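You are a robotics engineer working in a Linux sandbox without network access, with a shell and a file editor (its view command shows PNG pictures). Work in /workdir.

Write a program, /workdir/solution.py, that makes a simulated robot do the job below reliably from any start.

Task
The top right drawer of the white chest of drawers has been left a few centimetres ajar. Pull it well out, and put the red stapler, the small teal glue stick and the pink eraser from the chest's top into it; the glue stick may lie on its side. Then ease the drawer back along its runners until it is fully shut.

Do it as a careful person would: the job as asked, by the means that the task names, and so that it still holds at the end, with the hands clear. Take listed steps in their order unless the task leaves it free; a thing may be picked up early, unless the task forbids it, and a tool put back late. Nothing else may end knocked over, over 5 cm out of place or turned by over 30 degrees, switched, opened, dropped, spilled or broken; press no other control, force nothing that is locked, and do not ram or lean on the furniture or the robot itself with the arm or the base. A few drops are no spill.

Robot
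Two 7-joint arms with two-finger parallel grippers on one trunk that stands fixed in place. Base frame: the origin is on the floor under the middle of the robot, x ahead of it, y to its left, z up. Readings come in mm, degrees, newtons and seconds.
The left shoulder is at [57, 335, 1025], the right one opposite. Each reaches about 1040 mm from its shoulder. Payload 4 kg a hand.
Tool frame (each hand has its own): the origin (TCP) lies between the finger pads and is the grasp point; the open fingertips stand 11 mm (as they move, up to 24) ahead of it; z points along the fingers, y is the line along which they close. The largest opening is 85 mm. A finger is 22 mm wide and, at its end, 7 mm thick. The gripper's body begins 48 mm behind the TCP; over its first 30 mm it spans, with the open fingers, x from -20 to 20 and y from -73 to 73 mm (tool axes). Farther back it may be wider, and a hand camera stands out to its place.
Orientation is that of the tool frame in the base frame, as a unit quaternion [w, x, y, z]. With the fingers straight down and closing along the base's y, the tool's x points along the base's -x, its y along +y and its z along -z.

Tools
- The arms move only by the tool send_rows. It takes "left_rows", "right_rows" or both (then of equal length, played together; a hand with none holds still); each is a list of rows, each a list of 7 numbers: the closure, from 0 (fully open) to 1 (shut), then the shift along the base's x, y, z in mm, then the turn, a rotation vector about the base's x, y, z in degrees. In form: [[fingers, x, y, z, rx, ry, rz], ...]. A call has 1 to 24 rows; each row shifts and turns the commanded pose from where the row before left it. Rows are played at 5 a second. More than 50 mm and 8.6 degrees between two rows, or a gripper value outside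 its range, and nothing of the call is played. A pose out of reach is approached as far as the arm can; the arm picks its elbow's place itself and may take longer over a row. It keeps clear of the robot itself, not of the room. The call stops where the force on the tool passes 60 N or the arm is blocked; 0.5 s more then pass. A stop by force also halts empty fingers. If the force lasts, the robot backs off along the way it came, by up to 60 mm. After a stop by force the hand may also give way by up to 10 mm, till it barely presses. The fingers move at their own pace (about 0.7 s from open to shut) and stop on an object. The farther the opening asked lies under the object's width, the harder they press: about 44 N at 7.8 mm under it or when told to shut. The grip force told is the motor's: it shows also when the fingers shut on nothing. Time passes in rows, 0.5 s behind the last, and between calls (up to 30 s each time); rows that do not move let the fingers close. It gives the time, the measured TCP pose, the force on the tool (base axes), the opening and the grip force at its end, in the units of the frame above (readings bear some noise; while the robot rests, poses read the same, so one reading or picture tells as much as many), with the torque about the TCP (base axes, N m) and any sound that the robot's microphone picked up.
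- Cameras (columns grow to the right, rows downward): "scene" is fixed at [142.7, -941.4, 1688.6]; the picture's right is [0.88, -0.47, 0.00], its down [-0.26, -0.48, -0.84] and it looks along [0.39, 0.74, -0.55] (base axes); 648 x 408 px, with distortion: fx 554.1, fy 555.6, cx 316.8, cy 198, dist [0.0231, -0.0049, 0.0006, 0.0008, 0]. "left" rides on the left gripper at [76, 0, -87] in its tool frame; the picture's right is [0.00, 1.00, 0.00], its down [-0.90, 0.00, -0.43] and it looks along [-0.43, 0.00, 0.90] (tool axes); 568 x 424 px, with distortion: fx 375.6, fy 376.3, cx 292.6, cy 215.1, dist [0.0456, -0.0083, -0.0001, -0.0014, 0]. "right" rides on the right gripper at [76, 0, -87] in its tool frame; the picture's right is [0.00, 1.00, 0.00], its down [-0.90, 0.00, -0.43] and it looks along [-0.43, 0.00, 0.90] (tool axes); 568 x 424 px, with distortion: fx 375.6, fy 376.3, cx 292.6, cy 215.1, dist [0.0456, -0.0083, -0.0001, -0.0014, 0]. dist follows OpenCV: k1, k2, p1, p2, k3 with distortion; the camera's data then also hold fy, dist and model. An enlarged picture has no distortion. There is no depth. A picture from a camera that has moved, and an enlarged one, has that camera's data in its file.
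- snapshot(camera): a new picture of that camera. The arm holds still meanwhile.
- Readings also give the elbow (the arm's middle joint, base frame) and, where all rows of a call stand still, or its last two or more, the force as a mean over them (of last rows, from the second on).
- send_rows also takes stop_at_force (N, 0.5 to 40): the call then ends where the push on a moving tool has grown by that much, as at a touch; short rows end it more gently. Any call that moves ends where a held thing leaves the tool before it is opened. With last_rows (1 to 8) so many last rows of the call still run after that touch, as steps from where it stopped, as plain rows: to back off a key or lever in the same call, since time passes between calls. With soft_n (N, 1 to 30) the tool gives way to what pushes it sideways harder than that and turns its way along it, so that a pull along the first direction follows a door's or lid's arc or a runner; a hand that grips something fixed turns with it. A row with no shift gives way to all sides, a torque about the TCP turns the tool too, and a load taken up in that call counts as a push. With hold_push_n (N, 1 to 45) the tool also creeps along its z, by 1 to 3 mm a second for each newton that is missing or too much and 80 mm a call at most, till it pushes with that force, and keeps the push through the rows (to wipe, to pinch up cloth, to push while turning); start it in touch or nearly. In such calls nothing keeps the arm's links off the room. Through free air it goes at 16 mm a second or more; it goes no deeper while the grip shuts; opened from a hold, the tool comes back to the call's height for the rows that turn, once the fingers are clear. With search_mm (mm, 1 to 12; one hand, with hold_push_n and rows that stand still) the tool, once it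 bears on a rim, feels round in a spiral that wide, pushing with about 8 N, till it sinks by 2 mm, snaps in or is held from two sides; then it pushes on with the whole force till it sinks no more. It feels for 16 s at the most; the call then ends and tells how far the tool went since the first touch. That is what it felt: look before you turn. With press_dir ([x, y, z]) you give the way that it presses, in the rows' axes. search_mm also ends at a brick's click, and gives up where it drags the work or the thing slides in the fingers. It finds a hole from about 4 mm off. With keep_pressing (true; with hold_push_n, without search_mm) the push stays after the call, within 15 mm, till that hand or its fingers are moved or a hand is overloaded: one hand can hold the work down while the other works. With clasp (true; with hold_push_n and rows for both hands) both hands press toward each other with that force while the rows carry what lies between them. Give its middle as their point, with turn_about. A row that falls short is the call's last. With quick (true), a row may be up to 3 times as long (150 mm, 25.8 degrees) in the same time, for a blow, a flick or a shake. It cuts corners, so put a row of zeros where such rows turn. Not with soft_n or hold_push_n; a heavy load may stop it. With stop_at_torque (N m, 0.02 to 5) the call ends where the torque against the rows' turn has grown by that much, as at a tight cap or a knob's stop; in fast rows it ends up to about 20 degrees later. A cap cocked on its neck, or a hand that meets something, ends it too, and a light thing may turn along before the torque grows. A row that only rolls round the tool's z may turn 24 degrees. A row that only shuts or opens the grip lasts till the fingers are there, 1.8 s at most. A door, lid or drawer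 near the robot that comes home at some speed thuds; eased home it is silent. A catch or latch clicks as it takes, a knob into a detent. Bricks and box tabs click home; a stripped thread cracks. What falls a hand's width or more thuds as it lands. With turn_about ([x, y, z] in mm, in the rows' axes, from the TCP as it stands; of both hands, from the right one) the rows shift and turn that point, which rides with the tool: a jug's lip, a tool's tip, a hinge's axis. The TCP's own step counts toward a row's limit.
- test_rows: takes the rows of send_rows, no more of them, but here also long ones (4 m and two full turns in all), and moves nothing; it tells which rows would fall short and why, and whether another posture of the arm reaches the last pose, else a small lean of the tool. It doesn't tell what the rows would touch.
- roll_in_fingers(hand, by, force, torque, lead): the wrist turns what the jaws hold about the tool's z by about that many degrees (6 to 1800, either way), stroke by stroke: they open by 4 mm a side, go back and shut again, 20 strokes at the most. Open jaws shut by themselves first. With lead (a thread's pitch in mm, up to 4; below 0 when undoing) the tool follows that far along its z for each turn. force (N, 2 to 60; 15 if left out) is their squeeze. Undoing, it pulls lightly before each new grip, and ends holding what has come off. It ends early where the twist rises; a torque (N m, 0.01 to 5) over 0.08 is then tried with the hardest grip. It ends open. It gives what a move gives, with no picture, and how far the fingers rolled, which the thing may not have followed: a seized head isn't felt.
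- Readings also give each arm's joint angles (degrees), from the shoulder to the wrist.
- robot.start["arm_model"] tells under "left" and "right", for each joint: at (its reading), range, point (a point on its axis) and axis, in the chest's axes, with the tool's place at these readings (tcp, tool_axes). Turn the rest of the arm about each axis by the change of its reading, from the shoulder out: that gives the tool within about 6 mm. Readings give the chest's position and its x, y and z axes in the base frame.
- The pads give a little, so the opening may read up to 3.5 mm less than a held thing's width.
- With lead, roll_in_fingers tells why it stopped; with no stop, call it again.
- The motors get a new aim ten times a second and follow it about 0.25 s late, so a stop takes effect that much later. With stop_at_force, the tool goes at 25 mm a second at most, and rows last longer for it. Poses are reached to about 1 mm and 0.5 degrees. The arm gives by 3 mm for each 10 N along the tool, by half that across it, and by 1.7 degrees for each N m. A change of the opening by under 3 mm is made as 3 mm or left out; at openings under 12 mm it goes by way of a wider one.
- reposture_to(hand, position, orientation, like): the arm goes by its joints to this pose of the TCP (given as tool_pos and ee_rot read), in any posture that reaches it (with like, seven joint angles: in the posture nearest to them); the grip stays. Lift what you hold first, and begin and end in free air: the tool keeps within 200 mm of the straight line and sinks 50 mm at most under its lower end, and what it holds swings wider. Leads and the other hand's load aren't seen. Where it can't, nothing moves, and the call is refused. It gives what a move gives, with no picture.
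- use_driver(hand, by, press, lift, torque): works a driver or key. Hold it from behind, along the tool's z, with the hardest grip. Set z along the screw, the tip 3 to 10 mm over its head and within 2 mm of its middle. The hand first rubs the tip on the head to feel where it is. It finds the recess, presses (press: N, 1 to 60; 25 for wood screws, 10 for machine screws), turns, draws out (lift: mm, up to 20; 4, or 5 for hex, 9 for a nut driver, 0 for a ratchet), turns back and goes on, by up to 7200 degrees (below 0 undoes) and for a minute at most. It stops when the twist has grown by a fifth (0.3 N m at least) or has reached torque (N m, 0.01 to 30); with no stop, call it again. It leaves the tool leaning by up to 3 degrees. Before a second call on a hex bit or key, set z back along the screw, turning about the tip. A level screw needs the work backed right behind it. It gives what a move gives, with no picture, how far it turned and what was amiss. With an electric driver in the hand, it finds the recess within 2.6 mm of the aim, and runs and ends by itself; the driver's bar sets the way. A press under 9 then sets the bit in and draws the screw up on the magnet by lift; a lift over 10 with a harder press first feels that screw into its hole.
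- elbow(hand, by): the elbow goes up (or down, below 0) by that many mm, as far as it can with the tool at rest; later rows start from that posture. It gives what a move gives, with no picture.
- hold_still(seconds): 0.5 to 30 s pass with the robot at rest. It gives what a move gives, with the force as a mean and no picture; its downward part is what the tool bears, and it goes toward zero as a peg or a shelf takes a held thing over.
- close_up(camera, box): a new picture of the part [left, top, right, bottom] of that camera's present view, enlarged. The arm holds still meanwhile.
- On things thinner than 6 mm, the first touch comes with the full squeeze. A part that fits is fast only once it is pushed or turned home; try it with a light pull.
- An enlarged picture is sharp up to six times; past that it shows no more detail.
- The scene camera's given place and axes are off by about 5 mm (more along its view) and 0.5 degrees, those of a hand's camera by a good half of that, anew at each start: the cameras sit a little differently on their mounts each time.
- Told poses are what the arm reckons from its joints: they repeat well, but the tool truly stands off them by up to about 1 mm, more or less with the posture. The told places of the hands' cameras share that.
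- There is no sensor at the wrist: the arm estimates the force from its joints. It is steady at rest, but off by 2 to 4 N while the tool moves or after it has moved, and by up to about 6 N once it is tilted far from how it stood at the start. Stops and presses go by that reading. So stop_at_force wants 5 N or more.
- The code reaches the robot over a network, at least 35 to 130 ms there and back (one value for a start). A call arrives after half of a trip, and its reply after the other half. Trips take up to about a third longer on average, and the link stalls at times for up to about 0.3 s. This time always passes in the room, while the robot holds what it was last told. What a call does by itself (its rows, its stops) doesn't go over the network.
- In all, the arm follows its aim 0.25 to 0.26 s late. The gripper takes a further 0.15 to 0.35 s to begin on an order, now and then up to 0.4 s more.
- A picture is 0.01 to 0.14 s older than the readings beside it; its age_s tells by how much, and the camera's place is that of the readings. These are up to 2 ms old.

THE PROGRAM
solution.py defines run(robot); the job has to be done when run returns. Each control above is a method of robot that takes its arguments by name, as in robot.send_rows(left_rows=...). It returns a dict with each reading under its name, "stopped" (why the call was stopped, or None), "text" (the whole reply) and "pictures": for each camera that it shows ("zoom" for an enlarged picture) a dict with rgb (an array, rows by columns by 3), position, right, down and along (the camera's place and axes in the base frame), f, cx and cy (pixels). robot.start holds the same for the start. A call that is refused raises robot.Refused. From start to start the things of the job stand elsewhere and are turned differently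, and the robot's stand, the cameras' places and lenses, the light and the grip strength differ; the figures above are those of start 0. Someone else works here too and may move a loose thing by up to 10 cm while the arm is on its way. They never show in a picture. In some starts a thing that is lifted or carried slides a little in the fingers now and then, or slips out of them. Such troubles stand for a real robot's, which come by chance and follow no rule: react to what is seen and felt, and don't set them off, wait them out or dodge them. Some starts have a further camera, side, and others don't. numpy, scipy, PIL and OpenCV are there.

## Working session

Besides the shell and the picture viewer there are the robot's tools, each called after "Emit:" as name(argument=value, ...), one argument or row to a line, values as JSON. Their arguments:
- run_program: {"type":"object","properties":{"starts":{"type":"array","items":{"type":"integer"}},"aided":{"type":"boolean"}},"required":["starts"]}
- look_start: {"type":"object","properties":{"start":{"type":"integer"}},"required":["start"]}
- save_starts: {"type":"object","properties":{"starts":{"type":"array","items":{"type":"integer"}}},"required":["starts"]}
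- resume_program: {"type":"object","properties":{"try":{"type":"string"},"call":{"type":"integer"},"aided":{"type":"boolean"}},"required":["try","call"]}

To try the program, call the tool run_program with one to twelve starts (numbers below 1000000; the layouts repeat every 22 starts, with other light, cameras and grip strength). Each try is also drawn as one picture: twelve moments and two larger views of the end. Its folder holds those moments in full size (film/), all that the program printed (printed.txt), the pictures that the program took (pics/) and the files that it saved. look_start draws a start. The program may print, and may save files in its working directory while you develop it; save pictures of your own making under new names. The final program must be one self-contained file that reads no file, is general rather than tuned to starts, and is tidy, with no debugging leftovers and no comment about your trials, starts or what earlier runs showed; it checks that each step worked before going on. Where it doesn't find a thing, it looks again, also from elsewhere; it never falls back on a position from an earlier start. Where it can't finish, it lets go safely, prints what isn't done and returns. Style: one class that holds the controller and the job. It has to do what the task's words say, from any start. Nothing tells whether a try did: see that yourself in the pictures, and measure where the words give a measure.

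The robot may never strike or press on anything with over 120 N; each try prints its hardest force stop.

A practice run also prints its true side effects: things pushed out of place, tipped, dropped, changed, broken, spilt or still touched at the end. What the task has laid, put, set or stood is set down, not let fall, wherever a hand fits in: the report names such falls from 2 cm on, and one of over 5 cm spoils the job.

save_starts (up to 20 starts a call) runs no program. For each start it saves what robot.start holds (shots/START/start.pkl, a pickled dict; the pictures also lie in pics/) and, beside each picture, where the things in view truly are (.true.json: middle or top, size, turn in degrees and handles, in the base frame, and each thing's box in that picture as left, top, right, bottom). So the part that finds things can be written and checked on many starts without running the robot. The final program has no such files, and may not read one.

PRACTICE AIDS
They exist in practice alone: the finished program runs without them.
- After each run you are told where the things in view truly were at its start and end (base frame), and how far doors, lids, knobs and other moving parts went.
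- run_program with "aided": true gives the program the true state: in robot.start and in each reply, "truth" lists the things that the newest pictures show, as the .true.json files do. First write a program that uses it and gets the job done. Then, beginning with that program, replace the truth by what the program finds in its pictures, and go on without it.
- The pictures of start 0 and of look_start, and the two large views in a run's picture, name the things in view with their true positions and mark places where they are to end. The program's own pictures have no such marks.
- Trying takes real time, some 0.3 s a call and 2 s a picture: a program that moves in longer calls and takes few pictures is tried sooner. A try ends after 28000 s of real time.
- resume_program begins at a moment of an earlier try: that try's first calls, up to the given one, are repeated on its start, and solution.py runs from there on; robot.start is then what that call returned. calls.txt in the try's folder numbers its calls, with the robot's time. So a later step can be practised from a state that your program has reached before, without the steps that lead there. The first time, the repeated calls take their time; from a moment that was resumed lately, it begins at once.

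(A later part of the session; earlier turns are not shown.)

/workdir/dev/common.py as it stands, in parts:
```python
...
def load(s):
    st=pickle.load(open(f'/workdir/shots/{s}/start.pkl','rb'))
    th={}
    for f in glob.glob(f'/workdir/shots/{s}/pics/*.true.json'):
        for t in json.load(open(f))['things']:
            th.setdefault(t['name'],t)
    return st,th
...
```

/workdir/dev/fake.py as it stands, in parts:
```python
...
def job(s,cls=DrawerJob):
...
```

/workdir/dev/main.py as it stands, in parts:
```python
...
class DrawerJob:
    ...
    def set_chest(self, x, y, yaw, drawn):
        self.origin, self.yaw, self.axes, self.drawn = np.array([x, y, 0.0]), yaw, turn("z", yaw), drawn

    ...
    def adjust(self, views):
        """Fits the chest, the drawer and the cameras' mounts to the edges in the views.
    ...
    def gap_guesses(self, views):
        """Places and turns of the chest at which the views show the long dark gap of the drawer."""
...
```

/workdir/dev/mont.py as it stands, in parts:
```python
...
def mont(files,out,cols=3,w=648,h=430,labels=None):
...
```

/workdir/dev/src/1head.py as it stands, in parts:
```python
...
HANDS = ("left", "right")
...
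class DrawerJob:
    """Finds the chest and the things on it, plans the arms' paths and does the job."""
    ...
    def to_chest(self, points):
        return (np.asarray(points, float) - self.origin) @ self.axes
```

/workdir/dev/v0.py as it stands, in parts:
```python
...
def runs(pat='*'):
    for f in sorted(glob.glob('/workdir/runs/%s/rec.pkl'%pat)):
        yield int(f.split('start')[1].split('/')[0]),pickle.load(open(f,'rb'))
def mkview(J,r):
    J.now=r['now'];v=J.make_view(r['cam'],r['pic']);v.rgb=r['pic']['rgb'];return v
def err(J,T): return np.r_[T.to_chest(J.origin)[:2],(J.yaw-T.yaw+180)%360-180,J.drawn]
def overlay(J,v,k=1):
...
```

```bash
cd /workdir/dev; cat src/4see.py src/6job.py
```

```text
    # ---- Pictures ----

    def photograph(self, camera):
        return self.make_view(camera, self.robot.snapshot(camera=camera)["pictures"][camera])

    def make_view(self, camera, picture):
        """A picture with its camera, its colour masks, and the pixels that the robot leaves free."""
        rgb = cv2.GaussianBlur(picture["rgb"].astype(np.float32), (0, 0), 0.8)
        grey = rgb.mean(axis=2)
        light = np.log(rgb / np.median(rgb[grey >= np.median(grey)], axis=0) + 0.05)
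        warm, cool, bright = light[..., 0] - light[..., 1], light[..., 2] - light[..., 1], light.mean(axis=2)
        red = (warm > 0.4) & (abs(cool) < 0.2)
        masks = {"red": red, "teal": (warm < -0.25) & (abs(cool) < 0.15), "purple": (cool > 0.28) & (warm > 0.1),
                 "pink": (warm > 0.11) & (cool > 0.012) & (cool < 0.6 * warm) & (bright > -0.8)
                 & (cv2.dilate(red.astype(np.uint8), np.ones((5, 5))) == 0),
                 "ochre": (cool < -0.16) & (warm > 0.08) & (warm < -1.5 * cool),
                 "dark": (bright < -0.55) & (abs(warm) < 0.12) & (abs(cool) < 0.12)}
        view = Record(camera=camera, shade=np.log(grey + 30), masks=masks, free=np.ones(grey.shape, np.uint8),
                      position=np.array(picture["position"], float),
                      axes=np.array([picture[axis] for axis in ("right", "down", "along")], float),
                      focus=np.array([picture["f"], picture.get("fy", picture["f"])]),
                      centre=np.array([picture["cx"], picture["cy"]]),
                      lens=np.array(picture.get("dist", np.zeros(5)), float),
                      fingers=self.pose(camera) if camera in HANDS and self.now[camera + "_width"] > 84 else None)
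        for hand in HANDS:
            spheres = self.body(hand)
            depths = (spheres[:, :3] - view.position) @ view.axes[2]
            pixels, ahead = self.project(view, spheres[:, :3])
            for pixel, radius, depth in zip(pixels[ahead], spheres[ahead, 3], depths[ahead]):
                if depth > 1.5 * radius:
                    size = int(view.focus[0] * (radius + 5) / depth)
                    cv2.circle(view.free, tuple(pixel.astype(int).tolist()), size, 0, -1)
        return view

    def camera_pose(self, view):
        """The camera's place and axes, corrected for how it sits on its mount."""
        mount = self.mounts[view.camera]
        return view.position + mount[:3] @ view.axes, cv2.Rodrigues(np.radians(mount[3:]))[0].T @ view.axes

    def project(self, view, points):
        """The pixels of points, and which of the points lie ahead of the camera."""
        position, axes = self.camera_pose(view)
        seen = (points - position) @ axes.T
        flat = seen[:, :2] / np.maximum(seen[:, 2:], 1)
        square = np.sum(flat ** 2, axis=1, keepdims=True)
        ahead = (seen[:, 2] > 15) & (square[:, 0] < 4)
        flat, square = np.clip(flat, -3, 3), np.minimum(square, 2.5)
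        k1, k2, p1, p2 = view.lens[:4]
        flat = flat * (1 + k1 * square + k2 * square ** 2 + 2 * flat @ [[p2], [p1]]) + square * [p2, p1]
        return flat * view.focus + view.centre, ahead

    def unproject(self, view, pixel, height):
        """The point at a height that a pixel shows."""
        position, axes = self.camera_pose(view)
        flat = cv2.undistortPoints(((pixel - view.centre) / view.focus).reshape(1, 1, 2), np.eye(3), view.lens)
        ray = np.r_[flat.ravel(), 1] @ axes
        return position + ray * (height - position[2]) / min(ray[2], -0.01)

    @staticmethod
    def sample(image, pixels):
        """An image's values at an array of pixels; 0 outside of it."""
        grid = pixels.astype(np.float32).reshape(len(pixels), -1, 2)
        return cv2.remap(image, grid, None, cv2.INTER_LINEAR).reshape(pixels.shape[:-1])

    # ---- Finding the chest ----

    def set_chest(self, x, y, yaw, drawn):
        self.origin, self.yaw, self.axes, self.drawn = np.array([x, y, 0.0]), yaw, turn("z", yaw), drawn

    @staticmethod
    def pieces(edges, length):
        """Cuts edges (start, end, way to the bright side) into pieces: start, end and a point on that side."""
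        found = []
        for start, end, bright in np.array(edges, float):
            cuts = np.linspace(start, end, max(round(np.linalg.norm(end - start) / length), 1) + 1)
            found += [(a, b, (a + b + bright) / 2) for a, b in zip(cuts, cuts[1:])]
        return np.array(found)

    def finger_edges(self):
        """The edges of the fully open fingers that the hand's camera sees, in the tool frame."""
        edges = [((10, 45.3, -24), (10, 45.3, 6), (0, 1, 0)), ((10, 50.6, -24), (10, 50.6, 0), (0, -1, 0)),
                 ((10, 45.1, -26.2), (10, 48.6, -26.2), (0, 0, 1)), ((9.5, 43.1, 9.2), (9.5, 48.1, 9.2), (0, 0, 1)),
                 ((-6, 42.6, 9.4), (7, 42.6, 9.4), (0, -1, 0)), ((-10, 42.6, -20), (-10, 42.6, 4), (-1, 0, 0))]
        return self.pieces(np.r_[edges, np.array(edges) * [1, -1, 1]], 7)

    def chest_edges(self):
        """Edges of the top and of the shut drawer's panel in the chest's frame, and which of them slide."""
        low, back = TOP - 20, FACE + 18
        fixed = self.pieces([
            ((LEFT, FRONT, TOP), (RIGHT, FRONT, TOP), (0, 1, 0)), ((LEFT, FRONT, low), (RIGHT, FRONT, low), UP),
            ((LEFT, BACK, TOP), (RIGHT, BACK, TOP), (0, -1, 0)), ((LEFT, FRONT, TOP), (LEFT, BACK, TOP), (1, 0, 0)),
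            ((RIGHT, FRONT, TOP), (RIGHT, BACK, TOP), (-1, 0, 0))], 35)
        sliding = self.pieces([
            ((-PANEL, back, 877), (PANEL, back, 877), (0, -1, 0)), ((-PANEL, FACE, 877), (PANEL, FACE, 877), (0, 1, 0)),
            ((PANEL, FACE, 700), (PANEL, FACE, 870), (-1, 0, 0)), ((-PANEL, FACE, 695), (PANEL, FACE, 695), UP)], 35)
        return np.r_[fixed, sliding], np.arange(len(fixed) + len(sliding)) >= len(fixed)

    def placed(self, edges, sliding):
        return self.to_base(edges - sliding[:, None, None] * [0, self.drawn, 0])

    def unhidden(self, view, points):
        """Which points neither the chest, nor the drawer's panel, nor the robot hides in a view."""
        pixels, visible = self.project(view, points)
        visible &= self.sample(view.free, pixels) > 0
        points, face = self.to_chest(points), FACE - self.drawn
        sight = self.to_chest(view.position) - points + 1e-6
        for box in ((LEFT, RIGHT, FRONT, BACK, TOP - 20, TOP), (-PANEL, PANEL, face, face + 18, 695, 877),
                    (-211, 211, face, BACK, 715, 850)):
            low, high = (np.array(box[0::2]) + 0.5 - points) / sight, (np.array(box[1::2]) - 0.5 - points) / sight
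            visible &= np.maximum(np.minimum(low, high).max(axis=1), 0) > np.maximum(low, high).min(axis=1)
        return visible

    def match(self, view, pieces, reach):
        """Seeks each piece within reach pixels: the pixel found, the edge's normal and its strength (0 to 1)."""
        start, end, bright = self.project(view, pieces.reshape(-1, 3))[0].reshape(-1, 3, 2).swapaxes(0, 1)
        middle, along = self.project(view, pieces[:, :2].mean(axis=1))[0], end - start
        normal = along[:, ::-1] * [-1, 1] / (np.linalg.norm(along, axis=1, keepdims=True) + 1e-9)
        normal *= np.sign(np.sum((bright - middle) * normal, axis=1, keepdims=True))
        shifts = np.arange(-reach - 1.5, reach + 1.6, 0.5)
        grid = (middle[:, None, None] + np.linspace(-0.4, 0.4, 7)[:, None, None] * along[:, None, None]
                + shifts[:, None] * normal[:, None, None])
        profile = self.sample(view.shade, grid).mean(axis=1)
        rise, shifts = profile[:, 4:] - profile[:, :-4], shifts[2:-2]
        best = 1 + np.argmax((rise * (1 - 0.5 * (shifts / reach) ** 2))[:, 1:-1], axis=1)
        before, peak, after = (rise[np.arange(len(best)), best + step] for step in (-1, 0, 1))
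        shift = shifts[best] + 0.5 * np.clip((before - after) / (2 * (before - 2 * peak + after) - 1e-9), -1, 1)
        inside = np.all((grid > 0) & (grid < np.array(view.shade.shape[::-1]) - 1), axis=(1, 2, 3))
        return middle + shift[:, None] * normal, normal, np.clip(peak / 0.12, 0, 1) * inside

    def adjust(self, views):
        """Fits the chest, the drawer and the cameras' mounts to the edges in the views.

        Gives the share of the chest's edges in view that are found where the fit puts them.
        """
        cameras = sorted({view.camera for view in views})
        spread = np.ravel([[2, 2, 3, 0.3, 0.3, 0.3] if c in HANDS else [5, 5, 8, 0.5, 0.5, 0.5] for c in cameras])
        (edges, sliding), fingers = self.chest_edges(), self.finger_edges()

        def apply(values):
            self.set_chest(*values[:4])
            self.mounts.update(zip(cameras, values[4:].reshape(-1, 6)))

        def misses(values):
            apply(values)
            middles = self.placed(edges, sliding)[:, :2].mean(axis=1)
            terms = [values[4:] / spread, (values[:4] - guess) / [30, 30, 3, 30]]
            for view, points, chosen, (found, normal, strength), noise in matches:
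                pixels = self.project(view, middles[chosen] if points is None else points)[0]
                terms.append(strength * np.sum((pixels - found) * normal, axis=1) / noise)
            return np.concatenate(terms)

        guess = np.r_[self.origin[:2], self.yaw, self.drawn]
        values = np.concatenate([guess] + [self.mounts[camera] for camera in cameras])
        for reach in (10, 7, 4, 3, 2):
            matches, placed = [], self.placed(edges, sliding)
            for view in views:
                chosen = self.unhidden(view, placed[:, :2].mean(axis=1))
                if chosen.any():
                    matches.append((view, None, chosen, self.match(view, placed[chosen], reach), 0.3 * reach))
                if view.fingers:
                    own = fingers @ view.fingers[1].T + view.fingers[0]
                    matches.append((view, own[:, :2].mean(axis=1), None, self.match(view, own, 2 * reach), 0.6 * reach))
            values = least_squares(misses, values, loss="cauchy", max_nfev=15).x
            apply(values)
        return self.edge_support(views, self.placed(edges, sliding))

    def edge_support(self, views, pieces):
        """The mean strength of those of the edge pieces that are in view, right where they should be."""
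        strengths = [np.zeros(10)]
        for view in views:
            chosen = self.unhidden(view, pieces[:, :2].mean(axis=1))
            if chosen.any():
                strengths.append(self.match(view, pieces[chosen], 0.5)[2])
        return np.concatenate(strengths).mean()

    def gap_guesses(self, views):
        """Places and turns of the chest at which the views show the long dark gap of the drawer."""
        xs, ys = np.arange(-200, 1400, 6.0), np.arange(-1100, 1100, 6.0)
        grid = np.dstack([*np.meshgrid(xs, ys), np.full((len(ys), len(xs)), 878.0)])
        total, count = 0.0, 0.5
        for view in views:
            pixels, ahead = self.project(view, grid.reshape(-1, 3))
            pixels = np.where(ahead[:, None], pixels, -9).reshape(len(ys), len(xs), 2)
            valid = self.sample(view.free, pixels)
            dark = cv2.morphologyEx(self.sample(view.shade, pixels) * valid, cv2.MORPH_BLACKHAT, np.ones((11, 11)))
            total, count = total + np.minimum(dark, 0.7) * valid, count + valid
        darkness, peaks = (total / count).astype(np.float32), []
        x, y = np.meshgrid(*[np.arange(-55, 56) * 6.0] * 2)
        for yaw in np.arange(-90, 90, 1.5):
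            u, v, _ = np.moveaxis(np.dstack([x, y, 0 * x]) @ turn("z", yaw), -1, 0)
            kernel = np.exp(-(v / 12) ** 2) * ((abs(u) < 225) - 0.7 * ((abs(u) > 245) & (abs(u) < 320)))
            score = cv2.filter2D(darkness, -1, kernel)
            rows, columns = np.nonzero((score == cv2.dilate(score, np.ones((15, 15)))) & (score > score.max() / 2))
            peaks += [(score[r, c], grid[r, c], yaw) for r, c in zip(rows, columns)]
        guesses = []
        for _, place, yaw in sorted(peaks, key=lambda peak: -peak[0]):
            if len(guesses) < 4 and all(np.linalg.norm(place - other) > 150 for other, _ in guesses):
                guesses.append((place, yaw + 180 * (turn("z", yaw)[:, 1] @ place < 0)))
        return [(*(place - turn("z", yaw)[:, 1] * (FRONT + FACE + 18 - drawn) / 2)[:2], yaw, drawn)
                for place, yaw in guesses for drawn in (45, 70)]

    def fit_chest(self, views, guesses):
        """Takes the best fit of the chest from several guesses, and gives its support."""
        fits, mounts = [(0.0, (0.0, 0.0, 0.0, 0.0), self.mounts)], self.mounts
        for guess in guesses:
            self.mounts = dict(mounts)
            self.set_chest(*guess)
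            fits.append((self.adjust(views), (*self.origin[:2], self.yaw, self.drawn), self.mounts))
        support, chest, self.mounts = max(fits, key=lambda fit: fit[0])
        self.set_chest(*chest)
        return support

    def measure_drawer(self, views, low, high):
        """Finds how far the drawer is out, within these bounds; keeps the old value if its edges do not show."""
        edges, sliding = self.chest_edges()
        scores = [(0.2, self.drawn)]
        for self.drawn in np.arange(max(low, 0), high, 1.0):
            scores.append((self.edge_support(views, self.placed(edges, sliding)[sliding]), self.drawn))
        self.drawn = max(scores)[1]

    # ---- The job ----

    def look_toward(self, hand, point):
        """A view from high above, with the hand's camera turned toward a point."""
        joints = self.facing(hand, STANDBY * [0, 1, 1, 1, 1, 1, 1], point)
        for _ in range(3):
            position, rotation = self.forward(hand, joints)[:2]
            sight = (point - position - rotation @ CAMERA_PLACE) @ rotation @ CAMERA_AXES.T
            joints[5] = np.clip(joints[5] + np.degrees(np.arctan2(sight[1], sight[2])) + 5, 25, 85)
        self.reposture(hand, joints)
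        return self.photograph(hand)

    def overview(self):
        """Views of the whole top and of the open drawer, from both hands."""
        views = []
        for hand in HANDS:
            targets = [(-450, 230, TOP)] * (hand == "left") + [(-20, 250, TOP + 80)]
            targets += [(0, 30 - self.drawn / 2, 800)] * (self.drawn > 100 or hand == "left")
            self.set_opening(hand, OPEN)
            views += [self.look_toward(hand, self.to_base(target)) for target in targets]
            self.reposture(hand, STANDBY)
        return views

    def slide_drawer(self, goals):
        """Takes the handle, slides the drawer to one of the goals and lets go."""
        plan = self.plan_slide(goals)
        if plan is None:
            raise RuntimeError("no arm can slide the drawer")
        hold, hand, inward = plan.hold, plan.hold.hand, self.axes[:, 1]
        if self.descend(hand, plan.route, 34):
            self.measure_drawer([self.photograph(hand)])
            arrived = self.move(hand, [self.handle_pose(hold, self.drawn)], pace=10, stop_at_force=14)
            if arrived and 6 < self.set_opening(hand, 0) < 17:
                shut_at = self.pose(hand)[0] @ inward + self.drawn
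                for _ in range(2):
                    travel = shut_at - self.pose(hand)[0] @ inward - max(hold.goal, 22)
                    count = int(abs(travel) / 12) + 1
                    if abs(travel) > 10:
                        self.send(hand, [[*(inward * travel / count), 0, 0, 0]] * count, soft_n=12)
                if hold.goal == 0:
                    self.press_home(hand, shut_at)
                self.drawn = max(shut_at - self.pose(hand)[0] @ inward, 0.0)
            self.set_opening(hand, 34)
            self.move(hand, [self.backed(self.pose(hand), 38)], pace=20)
        self.withdraw(hand)

    def press_home(self, hand, shut_at):
        """Eases the held drawer over the last of its way until it stands against its stop."""
        inward = self.axes[:, 1]
        for force in (20, 30, 40):
            left = shut_at - self.pose(hand)[0] @ inward
            self.send(hand, [[*(inward * 3), 0, 0, 0]] * int((left + 16) / 3), stop_at_force=force)
            if shut_at - self.pose(hand)[0] @ inward < 2:
                return

    def pick_up(self, plan):
        """Goes to a thing, looks again and grips it. Gives the way to carry it, or None."""
        grasp, hand, name = plan.grasp, plan.grasp.hand, plan.grasp.thing.name
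        if not self.descend(hand, plan.route, grasp.opening):
            return None
        expected = self.grasp_pose(grasp)
        if not self.confirm(grasp, 25):
            return None
        joints, margin = self.check_take(grasp, self.joints(hand))
        carry = self.plan_carry(grasp, joints, plan.level) if margin >= 3 else None
        if carry is None:
            return None
        if self.move(hand, [self.grasp_pose(grasp)], pace=10, slack=4, stop_at_force=12) and self.confirm(grasp, 7):
            if not grasp.thing.rest.circular and abs(grasp.skew) > 12:
                self.set_opening(hand, 0)  # The first squeeze turns the thing square to the fingers.
                self.set_opening(hand, grasp.width + 10)
            if abs(self.set_opening(hand, 0) - grasp.width + 1) < 7:
                return carry
            self.set_opening(hand, grasp.opening)
        self.move(hand, [self.backed(expected, 65, 55)], pace=20)
        return None

    def set_down(self, grasp, carry):
        """Carries the held thing, lowers it till it bears and lets go. Tells whether it stayed in the hand."""
        hand = grasp.hand

        def holding():
            return self.now[hand + "_width"] > grasp.width / 2

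        for goal in carry.path + [self.backed(carry.place, 0, 30)]:
            if not self.move(hand, [goal], pace=25) and holding():
                self.move(hand, [goal], pace=10, stop_at_force=15)
            if not holding():
                return False
        for _ in range(3):
            self.move(hand, [self.backed(carry.place, 0, -8)], pace=3, stop_at_force=7)
            if self.pose(hand)[0][2] < carry.place[0][2] + 4 or not holding():
                break
        kept = holding()
        self.set_opening(hand, grasp.width + 20)
        self.things[grasp.thing.name] = self.laid_at(grasp, carry.place)
        self.move(hand, [carry.away], pace=20)
        return kept

    def choose_transfer(self, names):
        """The plan for the first thing that can go into the drawer with ease, else the least risky plan."""
        plans = []
        for name in names:
            plan = self.plan_transfer(self.things[name], FLOOR)
            if plan and plan.cost < 25:
                return plan
            plans += [(plan.cost, plan)] if plan else []
        for name in names:
            plan = self.plan_transfer(self.things[name], TOP)
            plans += [(plan.cost + 15, plan)] if plan else []
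        return min(plans, key=lambda option: option[0])[1] if plans else None

    def fill_drawer(self):
        for _ in range(14):
            self.survey()
            names = [name for name in WANTED if name not in self.laid]
            if not names:
                return
            plan = self.choose_transfer([name for name in names if name in self.things])
            if plan is None:
                break
            carry = self.pick_up(plan)
            if carry and self.set_down(plan.grasp, carry) and plan.level == FLOOR:
                self.laid.add(plan.grasp.thing.name)
            self.withdraw(plan.grasp.hand)
        raise RuntimeError("not everything can be put into the drawer")

    def run(self):
        for hand in HANDS:
            self.reposture(hand, STANDBY)
        self.find_chest()
        self.survey()
        self.slide_drawer(self.free_travel())
        self.fill_drawer()
        self.slide_drawer([0])
        self.survey()


def run(robot):
    DrawerJob(robot).run()
```

```bash
cd /workdir/dev; cat tail_aided.py fake.py v0.py v1.py common.py t1.py; ls /workdir /workdir/runs
```

```text
import pickle,time
np.set_printoptions(precision=1,suppress=True,linewidth=170)
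class Aided(DrawerJob):
    def __init__(s,robot):
        super().__init__(robot);s.th={t['name']:t for t in robot.start['truth']};s.rec=[];s.tag=''
    def photograph(s,c):
        r=s.robot.snapshot(camera=c);s.th.update({t['name']:t for t in r['truth']})
        s.rec.append(dict(cam=c,tag=s.tag,pic=r['pictures'][c],truth=r['truth'],now={k:v for k,v in s.now.items() if k not in('pictures','truth')},th=dict(s.th)))
        return r
    def find_chest(s):
        s.tag='standby';[s.photograph(h) for h in HANDS]
        d=s.th['top right craft chest drawer'];n=np.array(d['axis']);n/=np.linalg.norm(n);v=-n;u=np.array([v[1],-v[0],0])
        s.origin=np.array(d['handles'][0])+d['now']*v;s.origin[2]=0;s.axes=np.array([u,v,[0,0,1.]]).T;s.yaw=np.degrees(np.arctan2(u[1],u[0]));s.drawn=d['now']
    def measure_drawer(s,views): s.drawn=s.th['top right craft chest drawer']['now']
    def tt(s,n):
        t=s.th[n];k=0
        if t['tilt']>30 and n!='hole punch':k=1;print('TILTED',t)
        return Record(name=n,rest=RESTS[n][k],position=np.array([*t['centre'][:2],TOP if t['centre'][2]>880 else FLOOR]),yaw=t['yaw'])
    def survey(s):
        s.tag='survey'
        s.n=getattr(s,'n',0)+1
        if s.n==1 or len(s.laid)==3:s.overview()
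        else:s.set_opening('left',85);s.look_toward('left',s.to_base((-200,100,900)));s.reposture('left',STANDBY)
        s.tag='near';s.measure_drawer(0)
        for n in WANTED+('hole punch',):
            if n in s.th:s.things[n]=s.tt(n)
        for n,p in(('glue bottle',(-74,279,900)),('brushes',(125,317,900))):s.things[n]=Record(name=n,rest=RESTS[n][0],position=s.to_base(p),yaw=0)
    def confirm(s,g,tol):
        s.tag='confirm%d %s'%(tol,g.thing.name);s.photograph(g.hand);t=s.tt(g.thing.name);d=np.linalg.norm(t.position-g.thing.position);s.things[t.name]=t
        if d>3:print('MOVED',t.name,d,tol)
        if d>tol:return False
        if tol>10:g.thing=t
        return True
    def pick_up(s,p):
        g=p.grasp;print('pick',g.thing.name,p.level,'cost %.1f'%p.cost,g.hand,g.spot,'tilt',g.tilt,'skew',g.skew,'t',s.now['clock']);c=super().pick_up(p);print('  w',s.now[g.hand+'_width'],bool(c));return c
    def send(s,hand,rows,**o):
        ok=super().send(hand,rows,**o);r=s.now
        extra=[l for l in r['text'].split('\n') if not l.startswith(('left_','right_','chest','clock','truth')) and 'joints allow' not in l and ('heard' in l or 'reach' in l)]
        if (not ok and o.get('stop_at_force')!=7) or extra or 'soft_n' in o:print('   ',hand,s.to_chest(r[hand+'_tool_pos']),'F',np.array(r[hand+'_contact_force'])@s.axes,'w',r[hand+'_width'],o,(r['stopped'] or '')[:60],extra)
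        return ok
    def move(s,hand,path,**o):
        if o.get('stop_at_force')==7:
            ok=super().move(hand,path,**o);print('    touch %.1f'%(s.pose(hand)[0][2]-path[0][0][2]-8),ok);return ok
        q=s.follow(hand,s.joints(hand),path,s.hand_spheres(30),[])[0];ok=super().move(hand,path,**o)
        e=np.linalg.norm(s.forward(hand,q)[2][3]-s.forward(hand,s.joints(hand))[2][3]);d=np.linalg.norm(s.pose(hand)[0]-path[-1][0])
        if (ok and e>15) or (d>4 and not s.now['stopped']):print('    elbow err %.0f tcp err %.1f'%(e,d),q.round(),s.joints(hand).round())
        return ok
    def withdraw(s,h):
        s.tag='away';s.photograph(h);super().withdraw(h)
def run(robot):
    J=Aided(robot)
    try:J.run()
    finally:pickle.dump(J.rec,open('rec.pkl','wb'));print('end',J.now['clock'],J.laid,J.drawn)
import sys,time,numpy as np,cv2,pickle,glob
sys.path.insert(0,'/workdir/dev')
from common import load,frame
src=''.join(open(f).read() for f in sorted(glob.glob('/workdir/dev/src/[0-9]*.py')))
open('/workdir/dev/main.py','w').write(src)
from main import *
np.set_printoptions(precision=1,suppress=True,linewidth=170)
def setq(J,h,q,w=85.):
    p,R=J.forward(h,q)[:2];x,y,z,ww=Rotation.from_matrix(R).as_quat()
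    J.now=dict(J.now);J.now.update({h+'_joint angles':q,h+'_tool_pos':p,h+'_ee_rot':[ww,x,y,z],h+'_width':w})
HP={3:(-420,229,5),7:(-330,229,5),11:(-450,229,5),16:(-400,229,5),19:(-400,229,5)}
def job(s,cls=DrawerJob):
    st,th=load(s);J=cls(Record(start=st));o,C=frame(th)
    J.origin,J.axes,J.yaw=o,C,np.degrees(np.arctan2(C[1,0],C[0,0]));J.drawn=60.
    for h in HANDS:setq(J,h,STANDBY)
    def put(n,p,yaw):J.things[n]=Record(name=n,rest=RESTS[n][0],position=np.array([p[0],p[1],900.]),yaw=yaw)
    for n in WANTED+('hole punch',):
        if n in th:put(n,th[n]['centre'],th[n]['yaw'])
        else:put(n,J.to_base((*HP[s][:2],0)),J.yaw+5)
    put('glue bottle',J.to_base((-74,279,0)),0);put('brushes',J.to_base((125,317,0)),0)
    return J
from fake import *
from mont import mont
def runs(pat='*'):
    for f in sorted(glob.glob('/workdir/runs/%s/rec.pkl'%pat)):
        yield int(f.split('start')[1].split('/')[0]),pickle.load(open(f,'rb'))
def mkview(J,r):
    J.now=r['now'];v=J.make_view(r['cam'],r['pic']);v.rgb=r['pic']['rgb'];return v
def err(J,T): return np.r_[T.to_chest(J.origin)[:2],(J.yaw-T.yaw+180)%360-180,J.drawn]
def overlay(J,v,k=1):
    im=v.rgb[:,:,::-1].copy();im[v.free==0]//=2;E,s=J.chest_edges();P=J.placed(E,s);ch=J.unhidden(v,P[:,:2].mean(1))
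    im=cv2.resize(im,None,fx=k,fy=k)
    if ch.any():
        st=J.match(v,P[ch],.5)[2]
        for p,w in zip(P[ch],st):
            uv=J.project(v,np.linspace(p[0],p[1],5)[1:4])[0];cv2.polylines(im,[(((uv+.5)*k-.5)*16).astype(np.int32)],False,(0,int(200*w),int(255*(1-w))),1,cv2.LINE_AA,4)
    return im
from v0 import *
np.set_printoptions(precision=2)
for s in range(22):
    T=job(s);st,th=load(s);J=DrawerJob(Record(start=st));t=time.time()
    V=[J.make_view(c,p) for c,p in st['pictures'].items()]
    G=J.gap_guesses(V);out=[]
    for g in G:
        J.mounts={c:np.zeros(6) for c in J.mounts};J.set_chest(*g);e0=err(J,T);sup=J.adjust(V);out.append((sup,e0,err(J,T)))
    k=int(np.argmax([o[0] for o in out]));bad=[o[0] for o in out if np.abs(o[2][:2]).max()>60]
    print(s,k,'sup %.2f'%out[k][0],out[k][1].round(),out[k][2].round(1),'bad %.2f'%max(bad+[0]),'%.1fs'%(time.time()-t))
import json,glob,pickle,sys,numpy as np,cv2
def load(s):
    st=pickle.load(open(f'/workdir/shots/{s}/start.pkl','rb'))
    th={}
    for f in glob.glob(f'/workdir/shots/{s}/pics/*.true.json'):
        for t in json.load(open(f))['things']:
            th.setdefault(t['name'],t)
    return st,th
def frame(th):
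    d=th['top right craft chest drawer']
    n=np.array(d['axis']);n/=np.linalg.norm(n)
    v=-n;u=np.array([v[1],-v[0],0])
    o=np.array(d['handles'][0])+d['now']*v;o[2]=0
    return o,np.array([u,v,[0,0,1.]]).T
def project(p,P):
    P=np.atleast_2d(P)-p['position']
    x=P@p['right'];y=P@p['down'];z=P@p['along']
    x=x/z;y=y/z
    d=p.get('dist')
    if d is not None:
        r2=x*x+y*y;k=1+d[0]*r2+d[1]*r2*r2
        x,y=x*k+2*d[2]*x*y+d[3]*(r2+2*x*x),y*k+d[2]*(r2+2*y*y)+2*d[3]*x*y
    return np.c_[p['f']*x+p['cx'],p.get('fy',p['f'])*y+p['cy']]
def ray(p,uv):
    uv=np.atleast_2d(np.array(uv,float))
    K=np.array([[p['f'],0,p['cx']],[0,p.get('fy',p['f']),p['cy']],[0,0,1]])
    xy=cv2.undistortPoints(uv.reshape(-1,1,2),K,np.array(p.get('dist',np.zeros(5)),float)).reshape(-1,2)
    return xy[:,:1]*p['right']+xy[:,1:]*p['down']+p['along']
def loadpic(f):
    p=json.load(open(f.replace('.png','.json')))
    p={k:(np.array(v) if isinstance(v,list) else v) for k,v in p.items()}
    p['rgb']=cv2.imread(f)[:,:,::-1].copy()
    return p
import os
from fake import *
for s in map(int,sys.argv[1:]):
    J=job(s);t=time.time()
    g=J.free_travel();h=J.plan_slide(g)
    if not h: print(s,'NO SLIDE',g);continue
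    J.drawn=h.hold.goal;c=J.plan_slide([0])
    f=lambda h:h and '%.1f %s'%(h.cost,(h.hold.hand,h.hold.goal,h.hold.u,h.hold.pitch,h.hold.spin,h.hold.lean,len(h.route.path),int(h.route.first[2])))
    print(s,'open',f(h),'shut',f(c),'%.1fs'%(time.time()-t))
    if os.environ.get('ONLY'):continue
    todo=list(WANTED);late=set()
    while todo:
        n=todo.pop(0)
        t=time.time()
        for lev in(FLOOR,TOP):
            p=J.plan_transfer(J.things[n],lev)
            if not p:print('   ',n,lev,'NONE');continue
            g=p.grasp;q=p.route.last;q,m=J.check_take(g,q);c=J.plan_carry(g,q,lev)
            th=J.laid_at(g,c.place)
            print('   ',n,lev,'cost %.1f carry %.1f'%(p.cost,c.cost),g.hand,'x',g.spot[0],'tilt',g.tilt,'axis',g.axis,'skew',g.skew,'open',g.opening,'m %.0f'%m,'h %.0f'%(c.path[0][0][2]-900-g.spot[2]),len(c.path),'->',J.to_chest(th.position)[:2],round(th.yaw-J.yaw),'%.1fs'%(time.time()-t))
            if p.cost<25:break
        if not(p and p.cost<25) and n not in late and todo:late.add(n);todo.append(n);continue
        if p and lev==FLOOR:J.things[n]=th
        else: del J.things[n]
/workdir:
__pycache__
dev
pics
runs
shots
solution.py
start0

/workdir/runs:
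003_start0
004_start0
005_start15
005_start3
006_start0
007_start0
008_start1
008_start10
008_start17
008_start8
009_start7
```

```bash
cd /workdir/dev; cat mont.py; cat > w1.py <<'E'
from v0 import *
for s,R in runs():
    print(s,[(i,r['cam'][0],r['tag']) for i,r in enumerate(R)])
    if s==8:
        print(R[2]['truth'])
        cv2.imwrite('m1.png',np.vstack([np.hstack([r['pic']['rgb'][:,:,::-1] for r in R[i:i+3]]) for i in (0,3,6)]))
E
export OMP_NUM_THREADS=1 OPENBLAS_NUM_THREADS=1; python w1.py
```

```text
import sys,numpy as np,cv2
def mont(files,out,cols=3,w=648,h=430,labels=None):
    rows=(len(files)+cols-1)//cols
    M=np.zeros((rows*h,cols*w,3),np.uint8)
    for i,f in enumerate(files):
        im=cv2.imread(f) if isinstance(f,str) else f
        if im is None: continue
        s=min(w/im.shape[1],h/im.shape[0])
        im=cv2.resize(im,None,fx=s,fy=s,interpolation=cv2.INTER_AREA)
        im=im[:h,:w]
        r,c=divmod(i,cols)
        M[r*h:r*h+im.shape[0],c*w:c*w+im.shape[1]]=im
        l=labels[i] if labels else (f[-34:] if isinstance(f,str) else str(i))
        cv2.putText(M,l,(c*w+5,r*h+18),0,0.55,(0,0,255),2)
    cv2.imwrite(out,M)
if __name__=='__main__':
    mont(sys.argv[3:],sys.argv[1],int(sys.argv[2]))
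0 [(0, 's', 'standby'), (1, 'l', 'standby'), (2, 'r', 'standby'), (3, 'l', 'survey'), (4, 'l', 'survey'), (5, 'r', 'survey'), (6, 's', 'survey'), (7, 'l', 'near'), (8, 'l', 'away'), (9, 'l', 'survey'), (10, 'l', 'survey'), (11, 'r', 'survey'), (12, 's', 'survey'), (13, 'l', 'confirm25 stapler'), (14, 'l', 'confirm7 stapler'), (15, 'l', 'away'), (16, 's', 'survey'), (17, 'l', 'survey'), (18, 'l', 'confirm25 glue stick'), (19, 'l', 'confirm7 glue stick'), (20, 'l', 'away'), (21, 's', 'survey'), (22, 'l', 'survey'), (23, 'l', 'confirm25 eraser'), (24, 'l', 'confirm7 eraser'), (25, 'l', 'away'), (26, 'l', 'survey'), (27, 'l', 'survey'), (28, 'r', 'survey'), (29, 's', 'survey')]
1 [(0, 'l', 'standby'), (1, 'r', 'standby'), (2, 'l', 'survey'), (3, 'l', 'survey'), (4, 'l', 'survey'), (5, 'r', 'survey'), (6, 'l', 'near'), (7, 'l', 'away'), (8, 'l', 'survey'), (9, 'r', 'confirm25 stapler'), (10, 'r', 'confirm7 stapler'), (11, 'r', 'away'), (12, 'l', 'survey'), (13, 'l', 'confirm25 glue stick'), (14, 'l', 'confirm7 glue stick'), (15, 'l', 'away'), (16, 'l', 'survey'), (17, 'r', 'confirm25 eraser'), (18, 'r', 'confirm7 eraser'), (19, 'r', 'away'), (20, 'l', 'survey'), (21, 'l', 'survey'), (22, 'l', 'survey'), (23, 'r', 'survey'), (24, 'r', 'survey')]
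10 [(0, 'l', 'standby'), (1, 'r', 'standby'), (2, 'l', 'survey'), (3, 'l', 'survey'), (4, 'l', 'survey'), (5, 'r', 'survey'), (6, 'r', 'near'), (7, 'r', 'away'), (8, 'l', 'survey'), (9, 'l', 'confirm25 stapler'), (10, 'l', 'confirm7 stapler'), (11, 'l', 'away'), (12, 'l', 'survey'), (13, 'l', 'confirm25 glue stick'), (14, 'l', 'confirm7 glue stick'), (15, 'l', 'away'), (16, 'l', 'survey'), (17, 'r', 'confirm25 eraser'), (18, 'r', 'confirm7 eraser'), (19, 'r', 'away'), (20, 'l', 'survey'), (21, 'l', 'survey'), (22, 'l', 'survey'), (23, 'r', 'survey'), (24, 'r', 'survey'), (25, 'r', 'near'), (26, 'r', 'away'), (27, 'l', 'survey'), (28, 'l', 'survey'), (29, 'l', 'survey'), (30, 'r', 'survey')]
17 [(0, 'l', 'standby'), (1, 'r', 'standby'), (2, 'l', 'survey'), (3, 'l', 'survey'), (4, 'l', 'survey'), (5, 'r', 'survey'), (6, 'r', 'near'), (7, 'r', 'away'), (8, 'l', 'survey'), (9, 'r', 'confirm25 stapler'), (10, 'r', 'confirm7 stapler'), (11, 'r', 'away'), (12, 'l', 'survey'), (13, 'l', 'confirm25 glue stick'), (14, 'l', 'confirm7 glue stick'), (15, 'l', 'away'), (16, 'l', 'survey'), (17, 'l', 'confirm25 eraser'), (18, 'l', 'confirm7 eraser'), (19, 'l', 'away'), (20, 'l', 'survey'), (21, 'l', 'survey'), (22, 'l', 'survey'), (23, 'r', 'survey'), (24, 'r', 'survey'), (25, 'r', 'near'), (26, 'r', 'away'), (27, 'l', 'survey'), (28, 'l', 'survey'), (29, 'l', 'survey'), (30, 'r', 'survey')]
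8 [(0, 'l', 'standby'), (1, 'r', 'standby'), (2, 'l', 'survey'), (3, 'l', 'survey'), (4, 'l', 'survey'), (5, 'r', 'survey'), (6, 'l', 'near'), (7, 'l', 'away'), (8, 'l', 'survey'), (9, 'l', 'confirm25 glue stick'), (10, 'l', 'confirm7 glue stick'), (11, 'l', 'away'), (12, 'l', 'survey'), (13, 'r', 'confirm25 eraser'), (14, 'r', 'confirm7 eraser'), (15, 'r', 'away'), (16, 'l', 'survey'), (17, 'l', 'confirm25 stapler'), (18, 'l', 'confirm7 stapler'), (19, 'l', 'away'), (20, 'l', 'survey'), (21, 'l', 'survey'), (22, 'l', 'survey'), (23, 'r', 'survey'), (24, 'r', 'survey'), (25, 'l', 'near'), (26, 'l', 'away'), (27, 'l', 'survey'), (28, 'l', 'survey'), (29, 'l', 'survey'), (30, 'r', 'survey')]
[{'name': 'top right craft chest drawer', 'centre': [772.0, 73.0, 768.0], 'handles': [[640.0, -59.0, 786.0]], 'moves': 'slides', 'axis': [-0.71, -0.71, 0.0], 'now': 60.0, 'shut_open': [0.0, 343.0]}, {'name': 'glue stick', 'centre': [907.0, 82.0, 948.0], 'size': [25.0, 24.0, 97.0], 'yaw': 125.0, 'tilt': 0, 'foot_top_z': [900.0, 997.0]}, {'name': 'stapler', 'centre': [914.0, -57.0, 916.0], 'size': [150.0, 38.0, 32.0], 'yaw': 100.0, 'tilt': 0, 'foot_top_z': [900.0, 932.0]}, {'name': 'eraser', 'centre': [732.0, 241.0, 906.0], 'size': [45.0, 20.0, 12.0], 'yaw': 78.0, 'tilt': 0, 'foot_top_z': [900.0, 912.0]}, {'name': 'hole punch lever', 'centre': [632.0, 343.0, 958.0], 'handles': [[615.0, 323.0, 972.0]], 'moves': 'turns', 'axis': [0.77, -0.64, 0.0], 'pivot': [657.0, 374.0, 934.0], 'now': -0.0, 'shut_open': [0.0, 16.0]}]
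```

View /workdir/dev/m1.png

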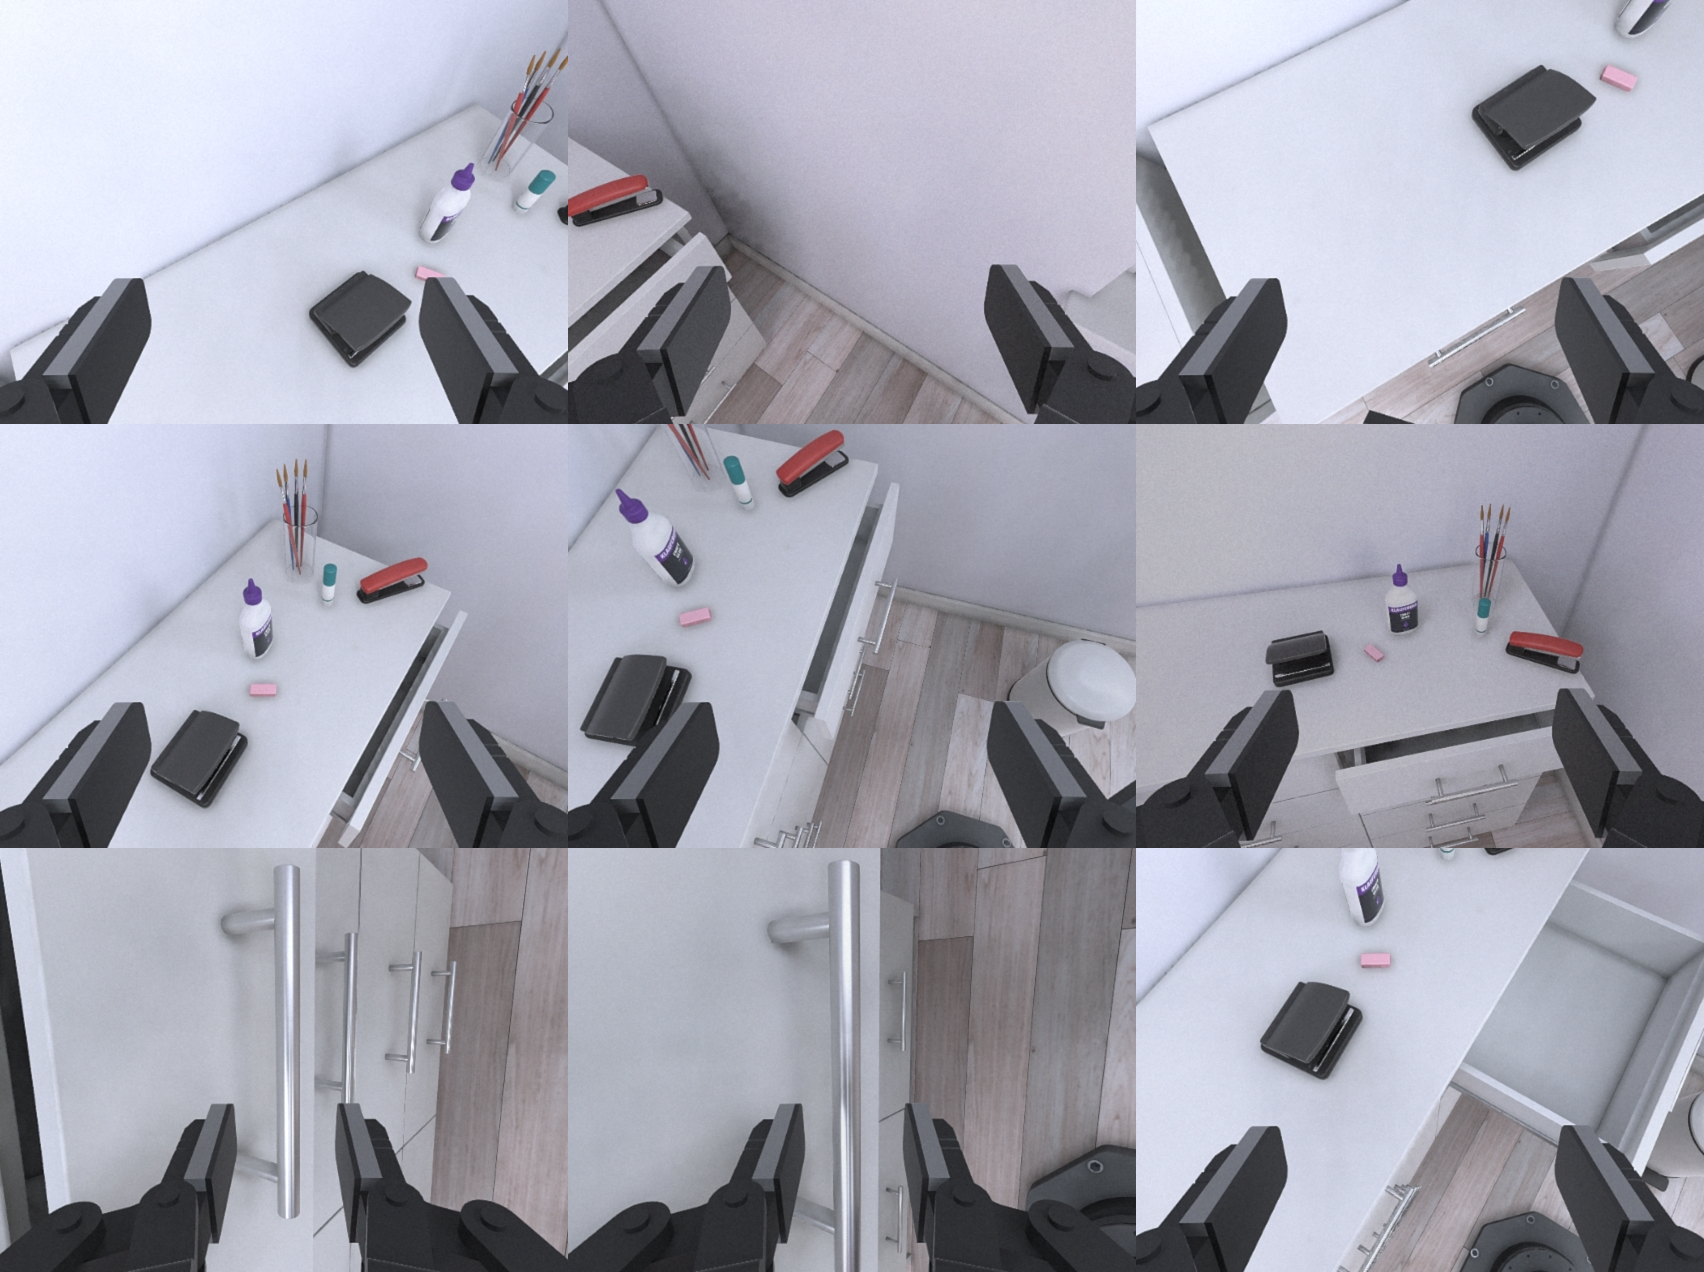

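```bash
cd /workdir/dev; cat > v2.py <<'E'
from v0 import *
np.set_printoptions(precision=2)
ims=[]
for s,R in runs():
    T=job(s);st,th=load(s);J=DrawerJob(Record(start=st))
    idx=[i for i,r in enumerate(R[:7]) if r['tag']=='survey' and r['cam'] in HANDS]
    V=[mkview(J,R[i]) for i in idx]
    for k in range(3):
        J.mounts={c:np.zeros(6) for c in J.mounts};e=np.random.RandomState(k).randn(4)*[7,7,1,4]
        J.set_chest(*(np.r_[T.origin[:2],T.yaw,60]+e));t=time.time();sup=J.adjust(V)
        print(s,'%.2f'%sup,err(J,T),J.mounts['left'],J.mounts['right'],'%.1fs'%(time.time()-t))
    if s in(1,8):ims+=[overlay(J,v) for v in V]
    G=J.gap_guesses(V);print([np.r_[T.to_chest([g[0],g[1],0])[:2],g[2]-T.yaw].round() for g in G[::2]])
mont(ims,'m1.png',4,568,424)
E
export OMP_NUM_THREADS=1 OPENBLAS_NUM_THREADS=1; python v2.py
```

```text
0 0.66 [-0.61 -1.72 -0.01 57.8 ] [ 0.15 -0.83 -1.02  0.1  -0.27  0.26] [ 2.81  2.69 -2.45 -0.15  0.2  -0.16] 0.3s
0 0.66 [-0.58 -1.74 -0.01 57.8 ] [ 0.15 -0.83 -1.02  0.1  -0.26  0.26] [ 2.81  2.69 -2.46 -0.16  0.21 -0.16] 0.3s
0 0.66 [-0.6  -1.74 -0.01 57.79] [ 0.15 -0.83 -1.02  0.1  -0.27  0.26] [ 2.81  2.69 -2.46 -0.16  0.21 -0.16] 0.3s
[array([-19., -10.,   0.]), array([-68., 202.,   4.]), array([-181.,  -22.,   10.]), array([198., 344.,  44.])]
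1 0.71 [ 0.89 -2.65  0.09 57.53] [ 1.82  3.16 -2.11  0.09  0.05  0.04] [-1.1   0.21  1.77  0.04  0.1  -0.23] 0.4s
1 0.71 [ 0.89 -2.67  0.09 57.53] [ 1.82  3.16 -2.11  0.08  0.06  0.04] [-1.1   0.21  1.77  0.04  0.1  -0.23] 0.4s
1 0.71 [ 0.89 -2.68  0.09 57.52] [ 1.82  3.16 -2.11  0.08  0.06  0.04] [-1.1   0.21  1.77  0.03  0.1  -0.23] 0.4s
[array([-20.,  -5.,   0.]), array([-750.,  286.,   92.]), array([-184.,  -22.,   10.]), array([-161.,  225.,   27.])]
10 0.65 [ 1.21 -2.99 -0.03 57.85] [ 3.17  1.19 -2.75  0.13 -0.1  -0.09] [ 1.04  2.52 -0.61  0.12 -0.22  0.  ] 0.3s
10 0.65 [ 1.21 -2.99 -0.03 57.85] [ 3.17  1.19 -2.76  0.13 -0.1  -0.09] [ 1.04  2.52 -0.61  0.12 -0.22  0.  ] 0.4s
10 0.65 [ 1.22 -3.   -0.03 57.85] [ 3.17  1.19 -2.76  0.13 -0.1  -0.09] [ 1.04  2.52 -0.62  0.12 -0.22  0.  ] 0.4s
[array([-35.,  -9.,   0.]), array([-750.,  396.,   88.]), array([ 66., 170., -44.]), array([222.,  39.,  20.])]
17 0.70 [ 0.81 -1.7   0.06 58.1 ] [ 0.31  0.59 -1.79  0.19 -0.28 -0.08] [-2.48 -0.78  0.94  0.21 -0.05 -0.  ] 0.4s
17 0.70 [ 0.82 -1.72  0.06 58.1 ] [ 0.3   0.59 -1.79  0.19 -0.28 -0.08] [-2.49 -0.79  0.94  0.21 -0.05  0.  ] 0.4s
17 0.70 [ 0.82 -1.72  0.06 58.1 ] [ 0.3   0.59 -1.79  0.19 -0.28 -0.08] [-2.49 -0.79  0.94  0.21 -0.05  0.  ] 0.3s
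[array([-47.,  -6.,   0.]), array([167., 218., 256.]), array([-753.,  323.,   87.]), array([149.,  63., 264.])]
8 0.70 [ 0.12 -2.73 -0.08 57.98] [ 2.88  0.64  2.19  0.03 -0.05  0.15] [ 0.35  4.42 -4.9   0.32  0.24  0.22] 0.4s
8 0.70 [ 0.12 -2.74 -0.08 57.98] [ 2.88  0.64  2.19  0.03 -0.05  0.15] [ 0.35  4.42 -4.91  0.32  0.24  0.22] 0.4s
8 0.70 [ 0.13 -2.75 -0.08 57.98] [ 2.87  0.64  2.19  0.03 -0.05  0.15] [ 0.35  4.42 -4.91  0.32  0.24  0.22] 0.4s
[array([-45., -10.,   0.]), array([ 85., 201., -33.]), array([-750.,  353.,   87.]), array([-294.,  -43.,   14.])]
```

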